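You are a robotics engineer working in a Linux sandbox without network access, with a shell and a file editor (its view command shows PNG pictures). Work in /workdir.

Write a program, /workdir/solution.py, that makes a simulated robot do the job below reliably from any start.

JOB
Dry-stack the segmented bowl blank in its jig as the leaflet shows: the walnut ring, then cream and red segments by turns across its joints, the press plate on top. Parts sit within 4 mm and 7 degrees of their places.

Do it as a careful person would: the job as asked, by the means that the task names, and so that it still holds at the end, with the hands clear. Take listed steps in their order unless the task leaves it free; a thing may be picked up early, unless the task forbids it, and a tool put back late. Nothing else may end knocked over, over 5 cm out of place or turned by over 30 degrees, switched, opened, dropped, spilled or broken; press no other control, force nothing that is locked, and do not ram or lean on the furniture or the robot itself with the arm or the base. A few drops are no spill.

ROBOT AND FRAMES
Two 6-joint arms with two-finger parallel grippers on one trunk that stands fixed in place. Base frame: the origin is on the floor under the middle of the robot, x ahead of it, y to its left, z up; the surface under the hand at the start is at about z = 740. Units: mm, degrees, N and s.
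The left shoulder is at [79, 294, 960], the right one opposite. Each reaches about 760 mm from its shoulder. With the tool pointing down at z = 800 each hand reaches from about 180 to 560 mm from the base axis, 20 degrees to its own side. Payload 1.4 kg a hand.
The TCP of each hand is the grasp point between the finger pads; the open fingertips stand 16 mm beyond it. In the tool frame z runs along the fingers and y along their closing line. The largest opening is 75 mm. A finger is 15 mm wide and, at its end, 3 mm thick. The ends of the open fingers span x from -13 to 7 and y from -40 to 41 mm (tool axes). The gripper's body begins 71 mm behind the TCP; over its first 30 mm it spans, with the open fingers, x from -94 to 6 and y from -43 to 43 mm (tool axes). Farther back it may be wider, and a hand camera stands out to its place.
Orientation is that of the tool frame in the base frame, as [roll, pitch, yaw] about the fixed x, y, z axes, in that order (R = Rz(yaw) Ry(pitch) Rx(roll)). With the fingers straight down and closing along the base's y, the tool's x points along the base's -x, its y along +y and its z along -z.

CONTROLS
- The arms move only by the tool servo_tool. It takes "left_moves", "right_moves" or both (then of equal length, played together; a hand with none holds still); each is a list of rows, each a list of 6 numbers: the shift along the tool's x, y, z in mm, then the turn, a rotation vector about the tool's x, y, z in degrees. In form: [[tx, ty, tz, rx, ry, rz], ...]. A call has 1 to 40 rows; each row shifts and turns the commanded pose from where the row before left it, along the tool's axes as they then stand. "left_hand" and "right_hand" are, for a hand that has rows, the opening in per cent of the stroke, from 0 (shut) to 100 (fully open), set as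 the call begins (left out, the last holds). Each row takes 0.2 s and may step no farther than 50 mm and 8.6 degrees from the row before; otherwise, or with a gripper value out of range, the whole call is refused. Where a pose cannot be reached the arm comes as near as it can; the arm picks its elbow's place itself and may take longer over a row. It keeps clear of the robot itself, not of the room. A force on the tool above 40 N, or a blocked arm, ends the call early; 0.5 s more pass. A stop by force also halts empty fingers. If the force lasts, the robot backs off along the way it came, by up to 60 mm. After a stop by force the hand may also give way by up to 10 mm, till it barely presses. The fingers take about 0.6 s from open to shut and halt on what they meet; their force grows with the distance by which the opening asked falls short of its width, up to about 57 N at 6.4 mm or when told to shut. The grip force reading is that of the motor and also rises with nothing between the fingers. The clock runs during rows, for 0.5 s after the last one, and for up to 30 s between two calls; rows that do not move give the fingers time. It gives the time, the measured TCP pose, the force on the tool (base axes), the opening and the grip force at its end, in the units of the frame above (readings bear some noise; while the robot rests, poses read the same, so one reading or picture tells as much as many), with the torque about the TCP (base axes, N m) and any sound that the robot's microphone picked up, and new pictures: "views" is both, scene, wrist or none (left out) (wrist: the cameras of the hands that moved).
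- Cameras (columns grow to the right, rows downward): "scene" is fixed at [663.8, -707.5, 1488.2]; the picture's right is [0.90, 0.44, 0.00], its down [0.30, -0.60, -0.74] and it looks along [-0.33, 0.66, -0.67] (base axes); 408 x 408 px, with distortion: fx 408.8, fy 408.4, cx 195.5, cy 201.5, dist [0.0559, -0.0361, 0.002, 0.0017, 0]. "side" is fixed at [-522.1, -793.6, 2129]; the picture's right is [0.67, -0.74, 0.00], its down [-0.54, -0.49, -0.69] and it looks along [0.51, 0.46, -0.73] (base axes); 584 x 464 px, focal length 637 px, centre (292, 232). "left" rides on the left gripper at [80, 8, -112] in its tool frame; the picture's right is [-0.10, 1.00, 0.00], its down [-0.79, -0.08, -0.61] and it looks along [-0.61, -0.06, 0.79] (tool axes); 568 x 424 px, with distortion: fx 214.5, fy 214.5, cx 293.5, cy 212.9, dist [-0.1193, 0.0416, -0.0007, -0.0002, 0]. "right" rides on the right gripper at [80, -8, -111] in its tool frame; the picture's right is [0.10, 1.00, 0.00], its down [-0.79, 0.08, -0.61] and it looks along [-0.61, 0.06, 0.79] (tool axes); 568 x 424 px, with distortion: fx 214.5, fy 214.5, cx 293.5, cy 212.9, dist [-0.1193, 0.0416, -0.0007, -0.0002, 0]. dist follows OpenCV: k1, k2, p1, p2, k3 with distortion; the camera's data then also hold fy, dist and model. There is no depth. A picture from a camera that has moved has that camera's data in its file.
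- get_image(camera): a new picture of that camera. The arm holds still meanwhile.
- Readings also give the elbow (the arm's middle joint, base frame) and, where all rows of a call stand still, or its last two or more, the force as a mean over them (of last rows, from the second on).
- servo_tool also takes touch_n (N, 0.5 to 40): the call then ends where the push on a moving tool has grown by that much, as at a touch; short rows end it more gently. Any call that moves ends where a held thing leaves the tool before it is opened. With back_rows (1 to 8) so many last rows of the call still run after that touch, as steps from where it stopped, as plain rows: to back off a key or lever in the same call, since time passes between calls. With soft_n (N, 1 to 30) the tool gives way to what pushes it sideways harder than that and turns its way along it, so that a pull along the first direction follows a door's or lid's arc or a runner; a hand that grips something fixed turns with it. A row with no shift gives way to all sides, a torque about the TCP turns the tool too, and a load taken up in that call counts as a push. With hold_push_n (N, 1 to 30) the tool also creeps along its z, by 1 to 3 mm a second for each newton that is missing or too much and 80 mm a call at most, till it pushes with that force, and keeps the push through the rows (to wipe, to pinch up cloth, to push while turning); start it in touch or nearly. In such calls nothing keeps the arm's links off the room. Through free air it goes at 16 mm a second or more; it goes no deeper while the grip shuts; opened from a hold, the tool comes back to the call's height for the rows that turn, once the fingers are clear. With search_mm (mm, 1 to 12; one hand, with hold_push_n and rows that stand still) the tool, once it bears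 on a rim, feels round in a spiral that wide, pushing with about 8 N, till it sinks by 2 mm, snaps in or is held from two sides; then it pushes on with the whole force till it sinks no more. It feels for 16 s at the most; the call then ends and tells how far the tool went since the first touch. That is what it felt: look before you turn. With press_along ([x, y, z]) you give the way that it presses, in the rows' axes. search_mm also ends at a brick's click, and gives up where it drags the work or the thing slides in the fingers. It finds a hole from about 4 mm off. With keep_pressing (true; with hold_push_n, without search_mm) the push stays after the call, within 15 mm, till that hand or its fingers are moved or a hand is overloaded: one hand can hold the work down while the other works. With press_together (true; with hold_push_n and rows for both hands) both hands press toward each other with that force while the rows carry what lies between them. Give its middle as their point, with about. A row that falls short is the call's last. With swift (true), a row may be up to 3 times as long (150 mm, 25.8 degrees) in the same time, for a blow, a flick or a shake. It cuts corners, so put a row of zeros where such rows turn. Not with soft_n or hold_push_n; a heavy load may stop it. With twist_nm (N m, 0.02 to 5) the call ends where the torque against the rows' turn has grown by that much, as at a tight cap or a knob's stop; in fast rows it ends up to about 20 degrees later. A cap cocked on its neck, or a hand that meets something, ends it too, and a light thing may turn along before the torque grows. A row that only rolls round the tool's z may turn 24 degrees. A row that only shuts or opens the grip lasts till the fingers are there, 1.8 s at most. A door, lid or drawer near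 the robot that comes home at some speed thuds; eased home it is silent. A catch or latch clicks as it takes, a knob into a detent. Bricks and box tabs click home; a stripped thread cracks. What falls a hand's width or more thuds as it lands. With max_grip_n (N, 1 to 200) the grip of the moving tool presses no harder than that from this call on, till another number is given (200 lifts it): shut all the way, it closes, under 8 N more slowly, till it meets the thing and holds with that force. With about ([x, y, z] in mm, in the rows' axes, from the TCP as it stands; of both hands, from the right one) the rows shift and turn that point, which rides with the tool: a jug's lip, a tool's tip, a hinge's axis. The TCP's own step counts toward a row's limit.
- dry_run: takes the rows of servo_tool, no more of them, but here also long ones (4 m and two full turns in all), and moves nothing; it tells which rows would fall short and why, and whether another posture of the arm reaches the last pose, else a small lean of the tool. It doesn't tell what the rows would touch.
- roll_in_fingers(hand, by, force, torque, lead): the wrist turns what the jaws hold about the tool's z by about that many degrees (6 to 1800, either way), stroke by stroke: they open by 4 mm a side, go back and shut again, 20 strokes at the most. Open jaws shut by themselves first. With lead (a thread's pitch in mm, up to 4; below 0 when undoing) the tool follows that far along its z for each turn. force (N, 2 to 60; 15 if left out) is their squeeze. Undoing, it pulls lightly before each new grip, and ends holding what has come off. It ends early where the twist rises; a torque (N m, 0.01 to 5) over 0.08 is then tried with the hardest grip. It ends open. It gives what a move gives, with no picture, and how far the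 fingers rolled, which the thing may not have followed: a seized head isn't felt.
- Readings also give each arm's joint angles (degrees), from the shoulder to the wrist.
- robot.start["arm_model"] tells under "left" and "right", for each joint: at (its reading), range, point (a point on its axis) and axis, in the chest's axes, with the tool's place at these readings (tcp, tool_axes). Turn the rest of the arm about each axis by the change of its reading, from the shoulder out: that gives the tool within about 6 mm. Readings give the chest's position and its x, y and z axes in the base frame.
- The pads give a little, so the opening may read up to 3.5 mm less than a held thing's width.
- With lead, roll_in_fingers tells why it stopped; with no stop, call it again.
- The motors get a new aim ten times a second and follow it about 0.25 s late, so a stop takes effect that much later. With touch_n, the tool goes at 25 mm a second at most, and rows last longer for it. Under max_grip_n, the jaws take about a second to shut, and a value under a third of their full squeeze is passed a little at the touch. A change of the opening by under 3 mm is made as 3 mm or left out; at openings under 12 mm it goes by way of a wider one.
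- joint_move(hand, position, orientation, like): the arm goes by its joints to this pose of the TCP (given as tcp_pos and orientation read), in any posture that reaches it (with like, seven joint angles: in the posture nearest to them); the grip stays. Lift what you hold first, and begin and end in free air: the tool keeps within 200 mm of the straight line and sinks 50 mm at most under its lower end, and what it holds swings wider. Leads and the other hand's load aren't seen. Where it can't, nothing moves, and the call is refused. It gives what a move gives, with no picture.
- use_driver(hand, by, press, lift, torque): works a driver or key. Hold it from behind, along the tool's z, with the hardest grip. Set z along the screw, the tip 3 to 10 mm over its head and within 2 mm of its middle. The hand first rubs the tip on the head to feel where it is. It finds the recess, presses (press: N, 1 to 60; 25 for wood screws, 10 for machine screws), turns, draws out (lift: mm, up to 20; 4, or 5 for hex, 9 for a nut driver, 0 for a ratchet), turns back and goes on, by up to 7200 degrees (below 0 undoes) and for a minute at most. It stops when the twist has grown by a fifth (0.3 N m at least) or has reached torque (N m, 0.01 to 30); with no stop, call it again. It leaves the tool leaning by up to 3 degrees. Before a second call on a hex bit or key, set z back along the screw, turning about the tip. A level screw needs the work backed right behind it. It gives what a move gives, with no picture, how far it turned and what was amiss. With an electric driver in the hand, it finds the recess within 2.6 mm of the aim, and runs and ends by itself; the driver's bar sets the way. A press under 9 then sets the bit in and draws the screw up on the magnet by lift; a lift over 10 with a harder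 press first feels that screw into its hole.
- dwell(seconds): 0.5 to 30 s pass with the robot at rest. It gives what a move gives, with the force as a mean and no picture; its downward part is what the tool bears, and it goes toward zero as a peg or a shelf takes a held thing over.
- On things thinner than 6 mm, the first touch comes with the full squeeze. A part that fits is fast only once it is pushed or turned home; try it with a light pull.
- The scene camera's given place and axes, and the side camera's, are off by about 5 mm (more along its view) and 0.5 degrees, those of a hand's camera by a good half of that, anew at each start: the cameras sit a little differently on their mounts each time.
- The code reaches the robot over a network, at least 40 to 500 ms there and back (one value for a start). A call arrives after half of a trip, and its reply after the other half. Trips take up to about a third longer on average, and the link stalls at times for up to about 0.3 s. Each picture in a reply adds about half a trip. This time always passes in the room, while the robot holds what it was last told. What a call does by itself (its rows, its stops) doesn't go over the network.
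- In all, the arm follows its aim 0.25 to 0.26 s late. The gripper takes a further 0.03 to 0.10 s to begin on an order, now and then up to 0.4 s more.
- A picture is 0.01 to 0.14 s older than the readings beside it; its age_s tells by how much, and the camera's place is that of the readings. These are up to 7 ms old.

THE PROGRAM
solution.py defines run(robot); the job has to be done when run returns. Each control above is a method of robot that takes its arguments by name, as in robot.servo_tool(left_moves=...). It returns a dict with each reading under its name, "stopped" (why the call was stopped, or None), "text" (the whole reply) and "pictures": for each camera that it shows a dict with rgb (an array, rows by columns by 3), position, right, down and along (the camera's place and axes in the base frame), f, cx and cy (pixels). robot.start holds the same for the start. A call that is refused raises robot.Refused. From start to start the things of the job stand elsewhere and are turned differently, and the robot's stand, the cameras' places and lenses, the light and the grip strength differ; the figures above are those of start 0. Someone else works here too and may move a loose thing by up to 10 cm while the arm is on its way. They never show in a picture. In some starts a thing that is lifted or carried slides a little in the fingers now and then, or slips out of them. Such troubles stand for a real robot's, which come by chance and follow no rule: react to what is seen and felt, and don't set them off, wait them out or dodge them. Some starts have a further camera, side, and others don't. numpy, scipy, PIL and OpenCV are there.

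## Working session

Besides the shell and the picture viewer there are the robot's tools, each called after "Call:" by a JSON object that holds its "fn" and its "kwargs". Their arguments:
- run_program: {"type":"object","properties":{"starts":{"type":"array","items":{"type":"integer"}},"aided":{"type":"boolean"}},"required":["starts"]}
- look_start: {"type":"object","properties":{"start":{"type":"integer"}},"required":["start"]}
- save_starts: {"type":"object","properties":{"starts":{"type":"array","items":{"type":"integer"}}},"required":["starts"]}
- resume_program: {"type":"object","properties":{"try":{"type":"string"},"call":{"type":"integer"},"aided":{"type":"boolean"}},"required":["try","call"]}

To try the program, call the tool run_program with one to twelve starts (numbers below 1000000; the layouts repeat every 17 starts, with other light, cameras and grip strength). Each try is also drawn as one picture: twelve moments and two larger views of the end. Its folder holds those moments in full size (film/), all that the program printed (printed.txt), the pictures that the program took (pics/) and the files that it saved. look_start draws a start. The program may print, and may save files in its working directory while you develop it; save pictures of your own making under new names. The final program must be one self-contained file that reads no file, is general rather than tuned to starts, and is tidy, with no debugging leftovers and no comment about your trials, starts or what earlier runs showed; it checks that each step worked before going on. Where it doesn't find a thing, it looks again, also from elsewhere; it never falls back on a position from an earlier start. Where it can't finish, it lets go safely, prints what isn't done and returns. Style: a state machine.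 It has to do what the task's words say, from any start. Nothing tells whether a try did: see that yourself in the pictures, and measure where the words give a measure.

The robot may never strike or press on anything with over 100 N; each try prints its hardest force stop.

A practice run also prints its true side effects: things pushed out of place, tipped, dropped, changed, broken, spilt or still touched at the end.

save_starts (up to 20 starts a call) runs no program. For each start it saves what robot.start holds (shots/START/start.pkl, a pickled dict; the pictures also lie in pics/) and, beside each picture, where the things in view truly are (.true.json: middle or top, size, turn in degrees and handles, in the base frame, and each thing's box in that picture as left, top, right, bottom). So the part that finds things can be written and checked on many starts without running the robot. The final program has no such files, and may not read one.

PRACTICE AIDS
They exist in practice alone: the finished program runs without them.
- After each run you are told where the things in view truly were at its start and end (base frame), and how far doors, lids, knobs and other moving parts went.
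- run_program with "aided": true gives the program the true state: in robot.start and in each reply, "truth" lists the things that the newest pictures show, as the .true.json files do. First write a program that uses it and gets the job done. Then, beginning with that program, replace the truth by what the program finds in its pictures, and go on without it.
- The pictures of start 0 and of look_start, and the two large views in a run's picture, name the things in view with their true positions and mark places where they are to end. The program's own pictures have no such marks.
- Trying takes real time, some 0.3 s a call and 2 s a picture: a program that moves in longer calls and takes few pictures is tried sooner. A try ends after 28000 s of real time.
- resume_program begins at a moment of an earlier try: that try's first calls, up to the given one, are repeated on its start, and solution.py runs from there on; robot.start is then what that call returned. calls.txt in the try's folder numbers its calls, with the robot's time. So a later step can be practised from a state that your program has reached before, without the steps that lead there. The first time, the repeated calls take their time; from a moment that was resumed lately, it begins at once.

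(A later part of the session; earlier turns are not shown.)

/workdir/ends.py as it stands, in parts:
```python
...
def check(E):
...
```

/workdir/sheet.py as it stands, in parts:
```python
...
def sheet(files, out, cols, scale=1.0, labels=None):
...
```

```bash
cd /workdir && grep -n -i "trial" src/*.py; sed -n 1,140p solution.py
```

```text
src/20_vision.py:174:        """For each trial step of the pose, how well edges and tints agree with the picture."""
src/20_vision.py:211:TRIALS = np.random.default_rng(0).standard_normal((500, 6))
src/20_vision.py:212:TRIALS = np.vstack([np.zeros(6), TRIALS, -TRIALS])
src/20_vision.py:223:        steps = TRIALS @ np.linalg.cholesky(scatter).T
"""Dry-stacks the segmented bowl blank in its jig.

The hand cameras find the parts by fitting their known shapes to the edges in
the pictures. Views of the jig calibrate the arms first. Every grip and every
placing is steered by a picture from close by and checked by another.
Lengths are in mm and angles in degrees; poses are 4 x 4 matrices.
"""
import functools
import itertools

import cv2
import numpy as np
from scipy.optimize import least_squares, linear_sum_assignment
from scipy.spatial import ConvexHull
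from scipy.spatial.transform import Rotation

X, Y, Z = np.eye(3)


# ------------------------------------------------------------------- poses

def unit(v):
    return v / (np.linalg.norm(v, axis=-1, keepdims=True) + 1e-12)


def turn(rotation_vector):
    pose = np.eye(4)
    pose[:3, :3] = cv2.Rodrigues(np.radians(np.asarray(rotation_vector, float)))[0]
    return pose


def shift(vector):
    pose = np.eye(4)
    pose[:3, 3] = vector
    return pose


def inverse(pose):
    result = np.eye(4)
    result[:3, :3] = pose[:3, :3].T
    result[:3, 3] = -pose[:3, 3] @ pose[:3, :3]
    return result


def carry(pose, points):
    """Points given in a pose's frame, in the outer frame; for an array of poses, once for each."""
    if pose.ndim > 2:
        return points @ np.swapaxes(pose[..., :3, :3], -1, -2) + pose[..., None, :3, 3]
    return points @ pose[:3, :3].T + pose[:3, 3]


def moved(pose, step):
    """The pose shifted by step[:3] and turned by step[3:] about its own origin."""
    result = turn(step[3:]) @ pose
    result[:3, 3] = pose[:3, 3] + step[:3]
    return result


def step_between(start, end):
    rotation = Rotation.from_matrix(end[:3, :3] @ start[:3, :3].T)
    return np.r_[end[:3, 3] - start[:3, 3], rotation.as_rotvec(degrees=True)]


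def heading(vector):
    return np.degrees(np.arctan2(vector[1], vector[0]))


def direction(angle):
    return np.array([np.cos(np.radians(angle)), np.sin(np.radians(angle)), 0.0])


def angle_between(a, b):
    return np.degrees(np.arccos(np.clip(unit(a) @ unit(b), -1, 1)))


def spread(*deviations):
    return np.diag(np.square(deviations, dtype=float))


# -------------------------------------------------------------- kinematics

FINGERS_DOWN = turn(180 * Y)
WRIST = np.array([-44.0, 0.0, -166.3])
UPPER_ARM, FOREARM, ELBOW_SET, WRIST_LINK = 264.0, 245.0, 60.0, 74.0


def arm_base(side):
    return np.array([60.0, 300.0 * side, 960.0])


def hand_pose(position, yaw, lean=0.0, roll=0.0):
    """Fingers down, leant about the level line across `yaw`, then rolled about themselves."""
    return shift(position) @ turn(yaw * Z) @ turn(lean * Y) @ turn(roll * Z) @ FINGERS_DOWN


def about(axis, angles):
    """The rotation matrices for an array of angles about one axis."""
    cross, angles = np.cross(np.eye(3), axis), np.radians(angles)[..., None, None]
    return np.eye(3) + np.sin(angles) * cross + (1 - np.cos(angles)) * (cross @ cross)


def forward(side, joints):
    """The tool's pose for six joint angles, or for an array of such; side is 1 (left) or -1 (right)."""
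    q = np.moveaxis(joints, -1, 0)
    angles = np.radians(np.stack([q[1], q[1] + q[2], q[1] + q[2] - 90, q[1] + q[2] + q[3]], -1))
    links = np.array([UPPER_ARM, FOREARM, ELBOW_SET, WRIST_LINK])
    swivel = about(Z, -side * q[0])
    axes = (swivel @ about(Y, q[1] + q[2] + q[3] - 180) @ about(X, side * (q[4] - 90))
            @ about(Z, side * q[5]) @ FINGERS_DOWN[:3, :3])
    out, up = 20 + np.sin(angles) @ links, np.cos(angles) @ links
    poses = np.tile(np.eye(4), q[0].shape + (1, 1))
    poses[..., :3, :3] = axes
    poses[..., :3, 3] = arm_base(side) + out[..., None] * swivel[..., 0] + up[..., None] * Z - axes @ WRIST
    return poses


def backward(side, poses):
    """The joint angles for a pose or an array of poses; the elbow is straight where out of reach."""
    wrist = poses[..., :3, 3] + poses[..., :3, :3] @ WRIST - arm_base(side)
    azimuth = np.arctan2(wrist[..., 1], wrist[..., 0])
    cos, sin = np.cos(azimuth)[..., None], np.sin(azimuth)[..., None]
    axes = poses[..., :3, :3] @ FINGERS_DOWN[:3, :3]
    outward = cos * axes[..., 0, :] + sin * axes[..., 1, :]
    across = cos * axes[..., 1, :] - sin * axes[..., 0, :]
    pitch = np.arctan2(outward[..., 2], axes[..., 2, 2])
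    roll = -np.arcsin(np.clip(across[..., 2], -1, 1))
    yaw = np.arctan2(across[..., 0], across[..., 1])
    out = np.hypot(wrist[..., 0], wrist[..., 1]) + WRIST_LINK * np.sin(pitch) - 20
    up = wrist[..., 2] + WRIST_LINK * np.cos(pitch)
    lower = np.hypot(FOREARM, ELBOW_SET)
    bend = np.arccos(np.clip((out ** 2 + up ** 2 - UPPER_ARM ** 2 - lower ** 2)
                             / (2 * UPPER_ARM * lower), -1, 1))
    shoulder = np.arctan2(out, up) - np.arctan2(lower * np.sin(bend), UPPER_ARM + lower * np.cos(bend))
    elbow = bend + np.arctan2(ELBOW_SET, FOREARM)
    return np.degrees(np.stack([-side * azimuth, shoulder, elbow, pitch + np.pi - shoulder - elbow,
                                np.pi / 2 + side * roll, side * yaw], -1))


# ------------------------------------------------------------------ shapes
```

```bash
cd /workdir && sed -i 's/For each trial step of the pose/For each candidate step of the pose/; s/TRIALS/SAMPLES/g' src/20_vision.py && grep -n "SAMPLES" src/*.py && python build.py && cp solution.py final_c.py && python -c "import solution" && awk 'length>120' solution.py | wc -l
```

```text
src/20_vision.py:211:SAMPLES = np.random.default_rng(0).standard_normal((500, 6))
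src/20_vision.py:212:SAMPLES = np.vstack([np.zeros(6), SAMPLES, -SAMPLES])
src/20_vision.py:223:        steps = SAMPLES @ np.linalg.cholesky(scatter).T
2196 lines
0
```

Call:
{"fn": "run_program", "kwargs": {"starts": [221,222,223,224,225,226,227,228,229]}}

```text
start 221: the program ran to its end; ended at 2119 s after 1050 calls; force stops 0; side effects: none; picture: runs/035_start221/film.png
truly, at the start (base frame, mm): ring jig middle [455.0, 64.0, 779.0], turned -30.0 degrees; walnut segment middle [319.0, 264.0, 758.0], turned 85.0 degrees; walnut segment middle [331.0, 390.0, 758.0], turned -93.0 degrees; walnut segment middle [320.0, 512.0, 758.0], turned -50.0 degrees; walnut segment middle [394.0, 302.0, 758.0], turned -92.0 degrees; walnut segment middle [370.0, 385.0, 758.0], turned -89.0 degrees; walnut segment middle [383.0, 509.0, 758.0], turned 55.0 degrees; walnut segment middle [444.0, 302.0, 758.0], turned 85.0 degrees; walnut segment middle [517.0, 281.0, 758.0], turned -143.0 degrees; maple segment middle [315.0, -212.0, 758.0], turned 33.0 degrees; padauk segment middle [311.0, -303.0, 758.0], turned -121.0 degrees; maple segment middle [406.0, -183.0, 758.0], turned 166.0 degrees; padauk segment middle [391.0, -356.0, 749.0], turned -89.0 degrees; maple segment middle [473.0, -156.0, 758.0], turned -96.0 degrees; padauk segment middle [473.0, -260.0, 758.0], turned -89.0 degrees; maple segment middle [537.0, -156.0, 758.0], turned -95.0 degrees
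truly, at the end (base frame, mm): ring jig middle [446.0, 81.0, 779.0], turned -26.0 degrees; walnut segment middle [431.0, 125.0, 775.0], turned -161.0 degrees; walnut segment middle [489.0, 61.0, 775.0], turned 65.0 degrees; walnut segment middle [405.0, 102.0, 775.0], turned -116.0 degrees; walnut segment middle [426.0, 40.0, 775.0], turned -25.0 degrees; walnut segment middle [403.0, 67.0, 775.0], turned -71.0 degrees; walnut segment middle [463.0, 38.0, 775.0], turned 20.0 degrees; walnut segment middle [466.0, 123.0, 775.0], turned 154.0 degrees; walnut segment middle [490.0, 97.0, 775.0], turned 110.0 degrees; maple segment middle [406.0, 45.0, 793.0], turned -48.0 degrees; padauk segment middle [394.0, 85.0, 793.0], turned -93.0 degrees; maple segment middle [482.0, 41.0, 793.0], turned 41.0 degrees; padauk segment middle [499.0, 77.0, 793.0], turned 87.0 degrees; maple segment middle [485.0, 116.0, 793.0], turned 132.0 degrees; padauk segment middle [442.0, 27.0, 793.0], turned -3.0 degrees; maple segment middle [410.0, 122.0, 793.0], turned -138.0 degrees
The blank is stacked and the press plate is on.

start 222: the program ran to its end; ended at 2035 s after 951 calls; force stops 0; side effects: none; picture: runs/035_start222/film.png
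truly, at the start (base frame, mm): ring jig middle [401.0, 99.0, 779.0], turned 15.0 degrees; walnut segment middle [210.0, 308.0, 752.0], turned -108.0 degrees; walnut segment middle [266.0, 390.0, 758.0], turned -78.0 degrees; walnut segment middle [278.0, 513.0, 758.0], turned -176.0 degrees; walnut segment middle [341.0, 298.0, 758.0], turned -93.0 degrees; walnut segment middle [339.0, 388.0, 758.0], turned -86.0 degrees; walnut segment middle [373.0, 481.0, 758.0], turned 91.0 degrees; walnut segment middle [396.0, 327.0, 758.0], turned -67.0 degrees; walnut segment middle [459.0, 338.0, 758.0], turned -44.0 degrees; maple segment middle [295.0, -139.0, 758.0], turned 96.0 degrees; padauk segment middle [256.0, -215.0, 758.0], turned 27.0 degrees; maple segment middle [359.0, -106.0, 758.0], turned -84.0 degrees; padauk segment middle [354.0, -182.0, 758.0], turned 127.0 degrees; maple segment middle [423.0, -106.0, 758.0], turned -96.0 degrees; padauk segment middle [428.0, -182.0, 758.0], turned 36.0 degrees; maple segment middle [500.0, -68.0, 758.0], turned -92.0 degrees
truly, at the end (base frame, mm): ring jig middle [401.0, 99.0, 779.0], turned 15.0 degrees; walnut segment middle [413.0, 55.0, 775.0], turned 15.0 degrees; walnut segment middle [360.0, 122.0, 775.0], turned -119.0 degrees; walnut segment middle [422.0, 140.0, 775.0], turned 151.0 degrees; walnut segment middle [388.0, 143.0, 775.0], turned -164.0 degrees; walnut segment middle [356.0, 87.0, 775.0], turned -75.0 degrees; walnut segment middle [442.0, 76.0, 775.0], turned 61.0 degrees; walnut segment middle [446.0, 112.0, 775.0], turned 106.0 degrees; walnut segment middle [377.0, 60.0, 775.0], turned -30.0 degrees; maple segment middle [444.0, 130.0, 793.0], turned 127.0 degrees; padauk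 segment middle [455.0, 91.0, 793.0], turned 82.0 degrees; maple segment middle [368.0, 141.0, 793.0], turned -142.0 degrees; padauk segment middle [348.0, 106.0, 793.0], turned -97.0 degrees; maple segment middle [434.0, 57.0, 793.0], turned 38.0 degrees; padauk segment middle [394.0, 46.0, 793.0], turned -8.0 degrees; maple segment middle [359.0, 65.0, 793.0], turned -53.0 degrees
The blank is stacked and the press plate is on.

start 223: the program ran to its end; ended at 1680 s after 810 calls; force stops 0; side effects: none; picture: runs/035_start223/film.png
truly, at the start (base frame, mm): ring jig middle [387.0, 141.0, 779.0], turned 6.0 degrees; walnut segment middle [280.0, 308.0, 758.0], turned -89.0 degrees; walnut segment middle [280.0, 398.0, 758.0], turned -95.0 degrees; walnut segment middle [269.0, 463.0, 758.0], turned -180.0 degrees; walnut segment middle [328.0, 323.0, 758.0], turned -75.0 degrees; walnut segment middle [340.0, 398.0, 758.0], turned -87.0 degrees; walnut segment middle [356.0, 477.0, 758.0], turned -34.0 degrees; walnut segment middle [382.0, 336.0, 758.0], turned 79.0 degrees; walnut segment middle [450.0, 304.0, 758.0], turned 81.0 degrees; maple segment middle [262.0, -72.0, 758.0], turned 164.0 degrees; padauk segment middle [295.0, -230.0, 758.0], turned 128.0 degrees; maple segment middle [355.0, -92.0, 758.0], turned -82.0 degrees; padauk segment middle [328.0, -309.0, 749.0], turned -28.0 degrees; maple segment middle [419.0, -90.0, 758.0], turned -94.0 degrees; padauk segment middle [429.0, -257.0, 757.0], turned 92.0 degrees; maple segment middle [501.0, -119.0, 758.0], turned -8.0 degrees
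truly, at the end (base frame, mm): ring jig middle [387.0, 141.0, 779.0], turned 6.0 degrees; walnut segment middle [351.0, 169.0, 775.0], turned -129.0 degrees; walnut segment middle [381.0, 187.0, 775.0], turned -173.0 degrees; walnut segment middle [432.0, 145.0, 775.0], turned 96.0 degrees; walnut segment middle [392.0, 96.0, 775.0], turned 6.0 degrees; walnut segment middle [341.0, 136.0, 775.0], turned -84.0 degrees; walnut segment middle [357.0, 105.0, 775.0], turned -39.0 degrees; maple segment middle [361.0, 189.0, 793.0], turned -151.0 degrees; padauk segment middle [372.0, 89.0, 793.0], turned -16.0 degrees; maple segment middle [412.0, 94.0, 793.0], turned 29.0 degrees; padauk segment middle [402.0, 192.0, 793.0], turned 163.0 degrees; maple segment middle [340.0, 115.0, 793.0], turned -61.0 degrees; padauk segment middle [336.0, 156.0, 793.0], turned -106.0 degrees; maple segment middle [435.0, 166.0, 793.0], turned 119.0 degrees; padauk segment middle [438.0, 126.0, 793.0], turned 74.0 degrees; press plate middle [387.0, 141.0, 822.0], turned -71.0 degrees
The blank is stacked and the press plate is on.

start 224: the program ran to its end; ended at 2111 s after 948 calls; force stops 0; side effects: none; picture: runs/035_start224/film.png
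truly, at the start (base frame, mm): ring jig middle [342.0, 136.0, 779.0], turned 27.0 degrees; walnut segment middle [203.0, 318.0, 758.0], turned -55.0 degrees; walnut segment middle [236.0, 452.0, 758.0], turned 67.0 degrees; walnut segment middle [223.0, 552.0, 758.0], turned 37.0 degrees; walnut segment middle [291.0, 341.0, 758.0], turned -97.0 degrees; walnut segment middle [295.0, 431.0, 758.0], turned -90.0 degrees; walnut segment middle [316.0, 553.0, 758.0], turned 37.0 degrees; walnut segment middle [356.0, 338.0, 758.0], turned -89.0 degrees; walnut segment middle [415.0, 362.0, 758.0], turned 12.0 degrees; maple segment middle [243.0, -24.0, 758.0], turned 149.0 degrees; padauk segment middle [230.0, -168.0, 758.0], turned 55.0 degrees; maple segment middle [309.0, -56.0, 758.0], turned -84.0 degrees; padauk segment middle [361.0, -266.0, 749.0], turned 19.0 degrees; maple segment middle [373.0, -56.0, 758.0], turned -96.0 degrees; padauk segment middle [378.0, -199.0, 758.0], turned -135.0 degrees; maple segment middle [463.0, -100.0, 758.0], turned -17.0 degrees
truly, at the end (base frame, mm): ring jig middle [342.0, 136.0, 779.0], turned 27.0 degrees; walnut segment middle [363.0, 95.0, 775.0], turned 26.0 degrees; walnut segment middle [386.0, 121.0, 775.0], turned 72.0 degrees; walnut segment middle [298.0, 151.0, 775.0], turned -109.0 degrees; walnut segment middle [356.0, 181.0, 775.0], turned 162.0 degrees; walnut segment middle [382.0, 157.0, 775.0], turned 117.0 degrees; walnut segment middle [327.0, 93.0, 775.0], turned -18.0 degrees; walnut segment middle [321.0, 178.0, 775.0], turned -153.0 degrees; walnut segment middle [301.0, 116.0, 775.0], turned -63.0 degrees; maple segment middle [338.0, 189.0, 793.0], turned -176.0 degrees; padauk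 segment middle [301.0, 171.0, 793.0], turned -130.0 degrees; maple segment middle [395.0, 140.0, 793.0], turned 95.0 degrees; padauk segment middle [307.0, 95.0, 793.0], turned -41.0 degrees; maple segment middle [289.0, 132.0, 793.0], turned -86.0 degrees; padauk segment middle [383.0, 102.0, 793.0], turned 49.0 degrees; maple segment middle [348.0, 82.0, 793.0], turned 4.0 degrees
grip: the fingers do not hold the walnut part
plan: no part that is needed next can be taken to its place
carry: the part cannot be put in its place as it is held
The blank is stacked and the press plate is on.

start 225: the program ran to its end; ended at 1768 s after 892 calls; force stops 0; side effects: none; picture: runs/035_start225/film.png
truly, at the start (base frame, mm): ring jig middle [398.0, 107.0, 779.0], turned 135.0 degrees; walnut segment middle [274.0, 305.0, 758.0], turned -90.0 degrees; walnut segment middle [276.0, 395.0, 758.0], turned -96.0 degrees; walnut segment middle [273.0, 499.0, 758.0], turned -174.0 degrees; walnut segment middle [334.0, 304.0, 758.0], turned -95.0 degrees; walnut segment middle [336.0, 394.0, 758.0], turned -88.0 degrees; walnut segment middle [353.0, 474.0, 758.0], turned -37.0 degrees; walnut segment middle [414.0, 291.0, 758.0], turned -68.0 degrees; walnut segment middle [489.0, 280.0, 758.0], turned -142.0 degrees; maple segment middle [224.0, -112.0, 756.0], turned -109.0 degrees; padauk segment middle [259.0, -291.0, 755.0], turned 120.0 degrees; maple segment middle [340.0, -67.0, 758.0], turned -9.0 degrees; padauk segment middle [340.0, -151.0, 758.0], turned 78.0 degrees; maple segment middle [409.0, -104.0, 758.0], turned -90.0 degrees; padauk segment middle [412.0, -173.0, 758.0], turned 171.0 degrees; maple segment middle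 [472.0, -98.0, 758.0], turned -89.0 degrees
truly, at the end (base frame, mm): ring jig middle [398.0, 107.0, 779.0], turned 135.0 degrees; walnut segment middle [365.0, 76.0, 775.0], turned -46.0 degrees; walnut segment middle [429.0, 73.0, 775.0], turned 44.0 degrees; walnut segment middle [398.0, 153.0, 775.0], turned 180.0 degrees; walnut segment middle [352.0, 108.0, 775.0], turned -91.0 degrees; walnut segment middle [366.0, 141.0, 775.0], turned -135.0 degrees; walnut segment middle [445.0, 106.0, 775.0], turned 89.0 degrees; walnut segment middle [397.0, 61.0, 775.0], turned -1.0 degrees; walnut segment middle [430.0, 139.0, 775.0], turned 134.0 degrees; maple segment middle [448.0, 127.0, 793.0], turned 113.0 degrees; padauk segment middle [378.0, 56.0, 793.0], turned -22.0 degrees; maple segment middle [418.0, 58.0, 793.0], turned 22.0 degrees; padauk segment middle [448.0, 87.0, 793.0], turned 67.0 degrees; maple segment middle [348.0, 87.0, 793.0], turned -67.0 degrees; padauk segment middle [349.0, 128.0, 793.0], turned -112.0 degrees; maple segment middle [377.0, 157.0, 793.0], turned -157.0 degrees
grip: the fingers do not hold the walnut part
The blank is stacked and the press plate is on.

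start 226: the program ran to its end; ended at 1355 s after 734 calls; force stops 0; side effects: none; picture: runs/035_start226/film.png
truly, at the start (base frame, mm): ring jig middle [430.0, 122.0, 779.0], turned -90.0 degrees; walnut segment middle [302.0, 282.0, 758.0], turned 125.0 degrees; walnut segment middle [321.0, 399.0, 758.0], turned -99.0 degrees; walnut segment middle [328.0, 531.0, 758.0], turned 138.0 degrees; walnut segment middle [373.0, 273.0, 758.0], turned -126.0 degrees; walnut segment middle [376.0, 411.0, 758.0], turned 48.0 degrees; walnut segment middle [400.0, 491.0, 758.0], turned -47.0 degrees; walnut segment middle [440.0, 301.0, 758.0], turned -90.0 degrees; walnut segment middle [515.0, 292.0, 758.0], turned 174.0 degrees; maple segment middle [343.0, -93.0, 758.0], turned -84.0 degrees; padauk segment middle [318.0, -156.0, 758.0], turned 4.0 degrees; maple segment middle [407.0, -92.0, 758.0], turned -83.0 degrees; padauk segment middle [417.0, -233.0, 758.0], turned 59.0 degrees; maple segment middle [471.0, -92.0, 758.0], turned -95.0 degrees; padauk segment middle [476.0, -215.0, 758.0], turned -90.0 degrees; maple segment middle [567.0, -50.0, 758.0], turned -153.0 degrees
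truly, at the end (base frame, mm): ring jig middle [430.0, 122.0, 779.0], turned -90.0 degrees; walnut segment middle [429.0, 168.0, 775.0], turned -179.0 degrees; walnut segment middle [462.0, 155.0, 775.0], turned 135.0 degrees; walnut segment middle [429.0, 76.0, 775.0], turned 0.0 degrees; walnut segment middle [397.0, 154.0, 775.0], turned -135.0 degrees; walnut segment middle [477.0, 122.0, 775.0], turned 90.0 degrees; walnut segment middle [397.0, 89.0, 775.0], turned -45.0 degrees; walnut segment middle [383.0, 122.0, 775.0], turned -90.0 degrees; walnut segment middle [463.0, 90.0, 775.0], turned 44.0 degrees; maple segment middle [450.0, 73.0, 793.0], turned 22.0 degrees; padauk segment middle [380.0, 143.0, 793.0], turned -112.0 degrees; maple segment middle [380.0, 101.0, 793.0], turned -69.0 degrees; padauk segment middle [451.0, 173.0, 793.0], turned 158.0 degrees; maple segment middle [410.0, 171.0, 793.0], turned -157.0 degrees; padauk segment middle [409.0, 72.0, 793.0], turned -22.0 degrees; maple segment middle [481.0, 142.0, 793.0], turned 113.0 degrees
The blank is stacked and the press plate is on.

start 227: the program ran to its end; ended at 1448 s after 766 calls; force stops 0; side effects: none; picture: runs/035_start227/film.png
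truly, at the start (base frame, mm): ring jig middle [347.0, 110.0, 779.0], turned -156.0 degrees; walnut segment middle [216.0, 355.0, 758.0], turned -94.0 degrees; walnut segment middle [223.0, 445.0, 758.0], turned -100.0 degrees; walnut segment middle [230.0, 535.0, 758.0], turned -93.0 degrees; walnut segment middle [276.0, 350.0, 758.0], turned -99.0 degrees; walnut segment middle [283.0, 440.0, 758.0], turned -92.0 degrees; walnut segment middle [290.0, 530.0, 758.0], turned -98.0 degrees; walnut segment middle [351.0, 369.0, 758.0], turned 151.0 degrees; walnut segment middle [405.0, 340.0, 758.0], turned -97.0 degrees; maple segment middle [234.0, -129.0, 758.0], turned -9.0 degrees; padauk segment middle [217.0, -246.0, 758.0], turned 157.0 degrees; maple segment middle [309.0, -106.0, 758.0], turned -84.0 degrees; padauk segment middle [309.0, -210.0, 758.0], turned -90.0 degrees; maple segment middle [373.0, -106.0, 758.0], turned -96.0 degrees; padauk segment middle [397.0, -212.0, 758.0], turned 24.0 degrees; maple segment middle [437.0, -106.0, 758.0], turned -95.0 degrees
truly, at the end (base frame, mm): ring jig middle [347.0, 110.0, 779.0], turned -156.0 degrees; walnut segment middle [330.0, 67.0, 775.0], turned -21.0 degrees; walnut segment middle [366.0, 68.0, 775.0], turned 25.0 degrees; walnut segment middle [327.0, 152.0, 775.0], turned -155.0 degrees; walnut segment middle [304.0, 91.0, 775.0], turned -66.0 degrees; walnut segment middle [304.0, 126.0, 775.0], turned -110.0 degrees; walnut segment middle [387.0, 129.0, 775.0], turned 115.0 degrees; walnut segment middle [362.0, 154.0, 775.0], turned 159.0 degrees; walnut segment middle [390.0, 94.0, 775.0], turned 70.0 degrees; maple segment middle [349.0, 56.0, 793.0], turned 1.0 degrees; padauk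 segment middle [382.0, 149.0, 793.0], turned 138.0 degrees; maple segment middle [345.0, 163.0, 793.0], turned -178.0 degrees; padauk segment middle [311.0, 70.0, 793.0], turned -43.0 degrees; maple segment middle [293.0, 106.0, 793.0], turned -88.0 degrees; padauk segment middle [386.0, 74.0, 793.0], turned 47.0 degrees; maple segment middle [400.0, 112.0, 793.0], turned 92.0 degrees
The blank is stacked and the press plate is on.

start 228: the program ran to its end; ended at 1642 s after 738 calls; force stops 0; side effects: none; picture: runs/035_start228/film.png
truly, at the start (base frame, mm): ring jig middle [456.0, 138.0, 779.0], turned -45.0 degrees; walnut segment middle [278.0, 368.0, 758.0], turned -142.0 degrees; walnut segment middle [318.0, 436.0, 758.0], turned -153.0 degrees; walnut segment middle [316.0, 541.0, 758.0], turned -87.0 degrees; walnut segment middle [351.0, 353.0, 758.0], turned -28.0 degrees; walnut segment middle [377.0, 451.0, 758.0], turned -86.0 degrees; walnut segment middle [391.0, 591.0, 758.0], turned -154.0 degrees; walnut segment middle [416.0, 375.0, 758.0], turned -21.0 degrees; walnut segment middle [517.0, 334.0, 758.0], turned -4.0 degrees; maple segment middle [345.0, -56.0, 758.0], turned -85.0 degrees; padauk segment middle [300.0, -226.0, 755.0], turned -153.0 degrees; maple segment middle [409.0, -56.0, 758.0], turned -84.0 degrees; padauk segment middle [399.0, -195.0, 758.0], turned -111.0 degrees; maple segment middle [473.0, -56.0, 758.0], turned -96.0 degrees; padauk segment middle [511.0, -164.0, 758.0], turned 144.0 degrees; maple segment middle [545.0, -28.0, 758.0], turned 48.0 degrees
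truly, at the end (base frame, mm): ring jig middle [456.0, 138.0, 779.0], turned -45.0 degrees; walnut segment middle [488.0, 171.0, 775.0], turned 135.0 degrees; walnut segment middle [455.0, 184.0, 775.0], turned -180.0 degrees; walnut segment middle [423.0, 170.0, 775.0], turned -134.0 degrees; walnut segment middle [503.0, 137.0, 775.0], turned 89.0 degrees; walnut segment middle [423.0, 106.0, 775.0], turned -46.0 degrees; walnut segment middle [489.0, 105.0, 775.0], turned 45.0 degrees; walnut segment middle [409.0, 138.0, 775.0], turned -91.0 degrees; walnut segment middle [456.0, 93.0, 775.0], turned -1.0 degrees; maple segment middle [406.0, 118.0, 793.0], turned -69.0 degrees; padauk segment middle [436.0, 89.0, 793.0], turned -24.0 degrees; maple segment middle [477.0, 87.0, 793.0], turned 22.0 degrees; padauk segment middle [478.0, 187.0, 793.0], turned 158.0 degrees; maple segment middle [505.0, 157.0, 793.0], turned 113.0 degrees; padauk segment middle [407.0, 159.0, 793.0], turned -113.0 degrees; maple segment middle [436.0, 188.0, 793.0], turned -157.0 degrees
The blank is stacked and the press plate is on.

start 229: the program ran to its end; ended at 1710 s after 844 calls; force stops 0; side effects: none; picture: runs/035_start229/film.png
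truly, at the start (base frame, mm): ring jig middle [430.0, 122.0, 779.0], turned -90.0 degrees; walnut segment middle [311.0, 292.0, 758.0], turned 25.0 degrees; walnut segment middle [327.0, 406.0, 758.0], turned -97.0 degrees; walnut segment middle [314.0, 481.0, 758.0], turned 131.0 degrees; walnut segment middle [381.0, 301.0, 758.0], turned 16.0 degrees; walnut segment middle [400.0, 391.0, 758.0], turned -7.0 degrees; walnut segment middle [392.0, 542.0, 758.0], turned -19.0 degrees; walnut segment middle [460.0, 305.0, 758.0], turned 22.0 degrees; walnut segment middle [513.0, 310.0, 758.0], turned -94.0 degrees; maple segment middle [302.0, -91.0, 758.0], turned -150.0 degrees; padauk segment middle [342.0, -252.0, 758.0], turned -114.0 degrees; maple segment middle [368.0, -69.0, 758.0], turned 95.0 degrees; padauk segment middle [372.0, -179.0, 758.0], turned -9.0 degrees; maple segment middle [468.0, -103.0, 758.0], turned -95.0 degrees; padauk segment middle [469.0, -207.0, 758.0], turned -88.0 degrees; maple segment middle [531.0, -69.0, 758.0], turned 134.0 degrees
truly, at the end (base frame, mm): ring jig middle [430.0, 122.0, 779.0], turned -90.0 degrees; walnut segment middle [397.0, 153.0, 775.0], turned -135.0 degrees; walnut segment middle [463.0, 155.0, 775.0], turned 135.0 degrees; walnut segment middle [463.0, 89.0, 775.0], turned 46.0 degrees; walnut segment middle [477.0, 122.0, 775.0], turned 90.0 degrees; walnut segment middle [397.0, 89.0, 775.0], turned -45.0 degrees; walnut segment middle [430.0, 75.0, 775.0], turned 0.0 degrees; walnut segment middle [383.0, 121.0, 775.0], turned -90.0 degrees; walnut segment middle [428.0, 167.0, 775.0], turned -179.0 degrees; maple segment middle [381.0, 102.0, 793.0], turned -67.0 degrees; padauk segment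 middle [409.0, 73.0, 793.0], turned -22.0 degrees; maple segment middle [479.0, 142.0, 793.0], turned 112.0 degrees; padauk segment middle [381.0, 143.0, 793.0], turned -111.0 degrees; maple segment middle [410.0, 172.0, 793.0], turned -157.0 degrees; padauk segment middle [481.0, 102.0, 793.0], turned 67.0 degrees; maple segment middle [451.0, 72.0, 793.0], turned 23.0 degrees
grip: the fingers do not hold the walnut part
The blank is stacked and the press plate is on.
```

```bash
cd /workdir && cat > ends2.py <<'EOF'
from ends import check
E = {
221: "446 81 -26|431 125 -161,489 61 65,405 102 -116,426 40 -25,403 67 -71,463 38 20,466 123 154,490 97 110|406 45 -48,482 41 41,485 116 132,410 122 -138|394 85 -93,499 77 87,442 27 -3",
222: "401 99 15|413 55 15,360 122 -119,422 140 151,388 143 -164,356 87 -75,442 76 61,446 112 106,377 60 -30|444 130 127,368 141 -142,434 57 38,359 65 -53|455 91 82,348 106 -97,394 46 -8",
223: "387 141 6|351 169 -129,381 187 -173,432 145 96,392 96 6,341 136 -84,357 105 -39|361 189 -151,412 94 29,340 115 -61,435 166 119|372 89 -16,402 192 163,336 156 -106,438 126 74",
224: "342 136 27|363 95 26,386 121 72,298 151 -109,356 181 162,382 157 117,327 93 -18,321 178 -153,301 116 -63|338 189 -176,395 140 95,289 132 -86,348 82 4|301 171 -130,307 95 -41,383 102 49",
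225: "398 107 135|365 76 -46,429 73 44,398 153 180,352 108 -91,366 141 -135,445 106 89,397 61 -1,430 139 134|448 127 113,418 58 22,348 87 -67,377 157 -157|378 56 -22,448 87 67,349 128 -112",
226: "430 122 -90|429 168 -179,462 155 135,429 76 0,397 154 -135,477 122 90,397 89 -45,383 122 -90,463 90 44|450 73 22,380 101 -69,410 171 -157,481 142 113|380 143 -112,451 173 158,409 72 -22",
227: "347 110 -156|330 67 -21,366 68 25,327 152 -155,304 91 -66,304 126 -110,387 129 115,362 154 159,390 94 70|349 56 1,345 163 -178,293 106 -88,400 112 92|382 149 138,311 70 -43,386 74 47",
228: "456 138 -45|488 171 135,455 184 -180,423 170 -134,503 137 89,423 106 -46,489 105 45,409 138 -91,456 93 -1|406 118 -69,477 87 22,505 157 113,436 188 -157|436 89 -24,478 187 158,407 159 -113",
229: "430 122 -90|397 153 -135,463 155 135,463 89 46,477 122 90,397 89 -45,430 75 0,383 121 -90,428 167 -179|381 102 -67,479 142 112,410 172 -157,451 72 23|409 73 -22,381 143 -111,481 102 67",
}
check(E)
EOF
python ends2.py; for s in 221 222 223 224 225 226 227 228 229; do echo $s; cat runs/035_start$s/printed.txt; ls runs/035_start$s/pics | tail -3 | tr '\n' ' '; done; cat sheet.py; ls runs/035_start221/film
```

```text
221 worst 2.1 mm 1.0 deg [[0, 1, 2, 3, 4, 5, 6, 7], [1, 3, 5, 7], [0, 4, 6]]
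222 worst 2.3 mm 1.0 deg [[0, 1, 2, 3, 4, 5, 6, 7], [0, 2, 4, 6], [3, 5, 7]]
223 worst 1.3 mm 1.0 deg [[0, 2, 3, 4, 5, 6], [0, 2, 4, 6], [1, 3, 5, 7]]
224 worst 1.9 mm 1.0 deg [[0, 1, 2, 3, 4, 5, 6, 7], [1, 3, 5, 7], [2, 4, 6]]
225 worst 2.1 mm 1.0 deg [[0, 1, 2, 3, 4, 5, 6, 7], [1, 3, 5, 7], [0, 2, 4]]
226 worst 1.7 mm 1.5 deg [[0, 1, 2, 3, 4, 5, 6, 7], [0, 2, 4, 6], [3, 5, 7]]
227 worst 2.7 mm 1.5 deg [[0, 1, 2, 3, 4, 5, 6, 7], [1, 3, 5, 7], [0, 2, 4]]
228 worst 1.7 mm 1.5 deg [[0, 1, 2, 3, 4, 5, 6, 7], [1, 3, 5, 7], [2, 4, 6]]
229 worst 2.2 mm 1.5 deg [[0, 1, 2, 3, 4, 5, 6, 7], [0, 2, 4, 6], [1, 5, 7]]
221
The blank is stacked and the press plate is on.
993_right.png 995_right.json 995_right.png 222
The blank is stacked and the press plate is on.
991_left.png 995_left.json 995_left.png 223
The blank is stacked and the press plate is on.
863_left.png 865_left.json 865_left.png 224
grip: the fingers do not hold the walnut part
plan: no part that is needed next can be taken to its place
carry: the part cannot be put in its place as it is held
The blank is stacked and the press plate is on.
992_left.png 997_left.json 997_left.png 225
grip: the fingers do not hold the walnut part
The blank is stacked and the press plate is on.
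949_left.png 951_left.json 951_left.png 226
The blank is stacked and the press plate is on.
787_left.png 789_left.json 789_left.png 227
The blank is stacked and the press plate is on.
820_left.png 822_left.json 822_left.png 228
The blank is stacked and the press plate is on.
794_left.png 796_left.json 796_left.png 229
grip: the fingers do not hold the walnut part
The blank is stacked and the press plate is on.
901_left.png 903_left.json 903_left.png import cv2, numpy as np, sys
def sheet(files, out, cols, scale=1.0, labels=None):
    ims=[cv2.imread(f) if isinstance(f,str) else f for f in files]
    ims=[cv2.resize(i,None,fx=scale,fy=scale,interpolation=cv2.INTER_CUBIC if scale>1 else cv2.INTER_AREA) for i in ims]
    h=max(i.shape[0] for i in ims); w=max(i.shape[1] for i in ims)
    rows=(len(ims)+cols-1)//cols
    S=np.zeros((rows*h,cols*w,3),np.uint8)
    for k,i in enumerate(ims):
        r,c=divmod(k,cols); S[r*h:r*h+i.shape[0],c*w:c*w+i.shape[1]]=i
        if labels: cv2.putText(S,str(labels[k]),(c*w+4,r*h+16),cv2.FONT_HERSHEY_SIMPLEX,0.5,(0,255,255),1)
    cv2.imwrite(out,S)
00_0s.png
01_60s.png
02_122s.png
03_206s.png
04_323s.png
05_503s.png
06_782s.png
07_1018s.png
08_1255s.png
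09_1467s.png
10_1804s.png
11_2119s.png
```

View /workdir/runs/035_start224/film.png

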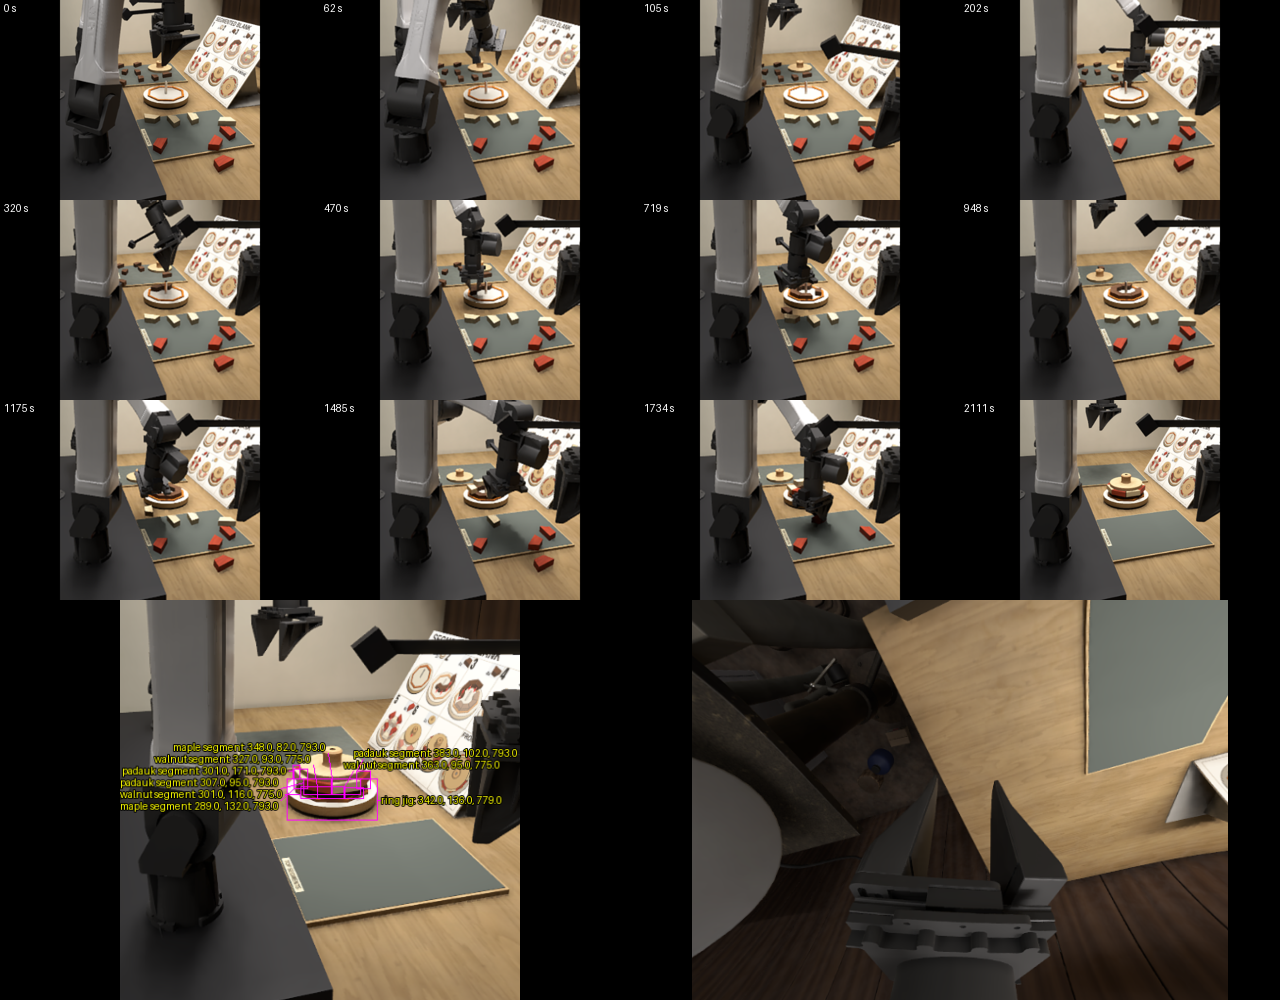

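```bash
cd /workdir && cat > lastpics.py <<'EOF'
import sys, glob, os, cv2
from sheet import sheet
run=sys.argv[1]; ims=[]; labs=[]
for s in sys.argv[2:]:
    fs=sorted(glob.glob(f'runs/{run}_start{s}/pics/*.png'), key=lambda f:int(os.path.basename(f).split('_')[0]))
    f=fs[-1]
    ims.append(cv2.imread(f)); labs.append(s+' '+os.path.basename(f))
sheet(ims,'last_%s.png'%run,3,0.8,labs)
ims=[];labs=[]
for s in sys.argv[2:]:
    f=sorted(glob.glob(f'runs/{run}_start{s}/film/*.png'))[-1]
    ims.append(cv2.imread(f)); labs.append(s)
sheet(ims,'lastfilm_%s.png'%run,3,1.0,labs)
EOF
python lastpics.py 035 221 222 223 224 225 226 227 228 229
```

```text
(no output)
```

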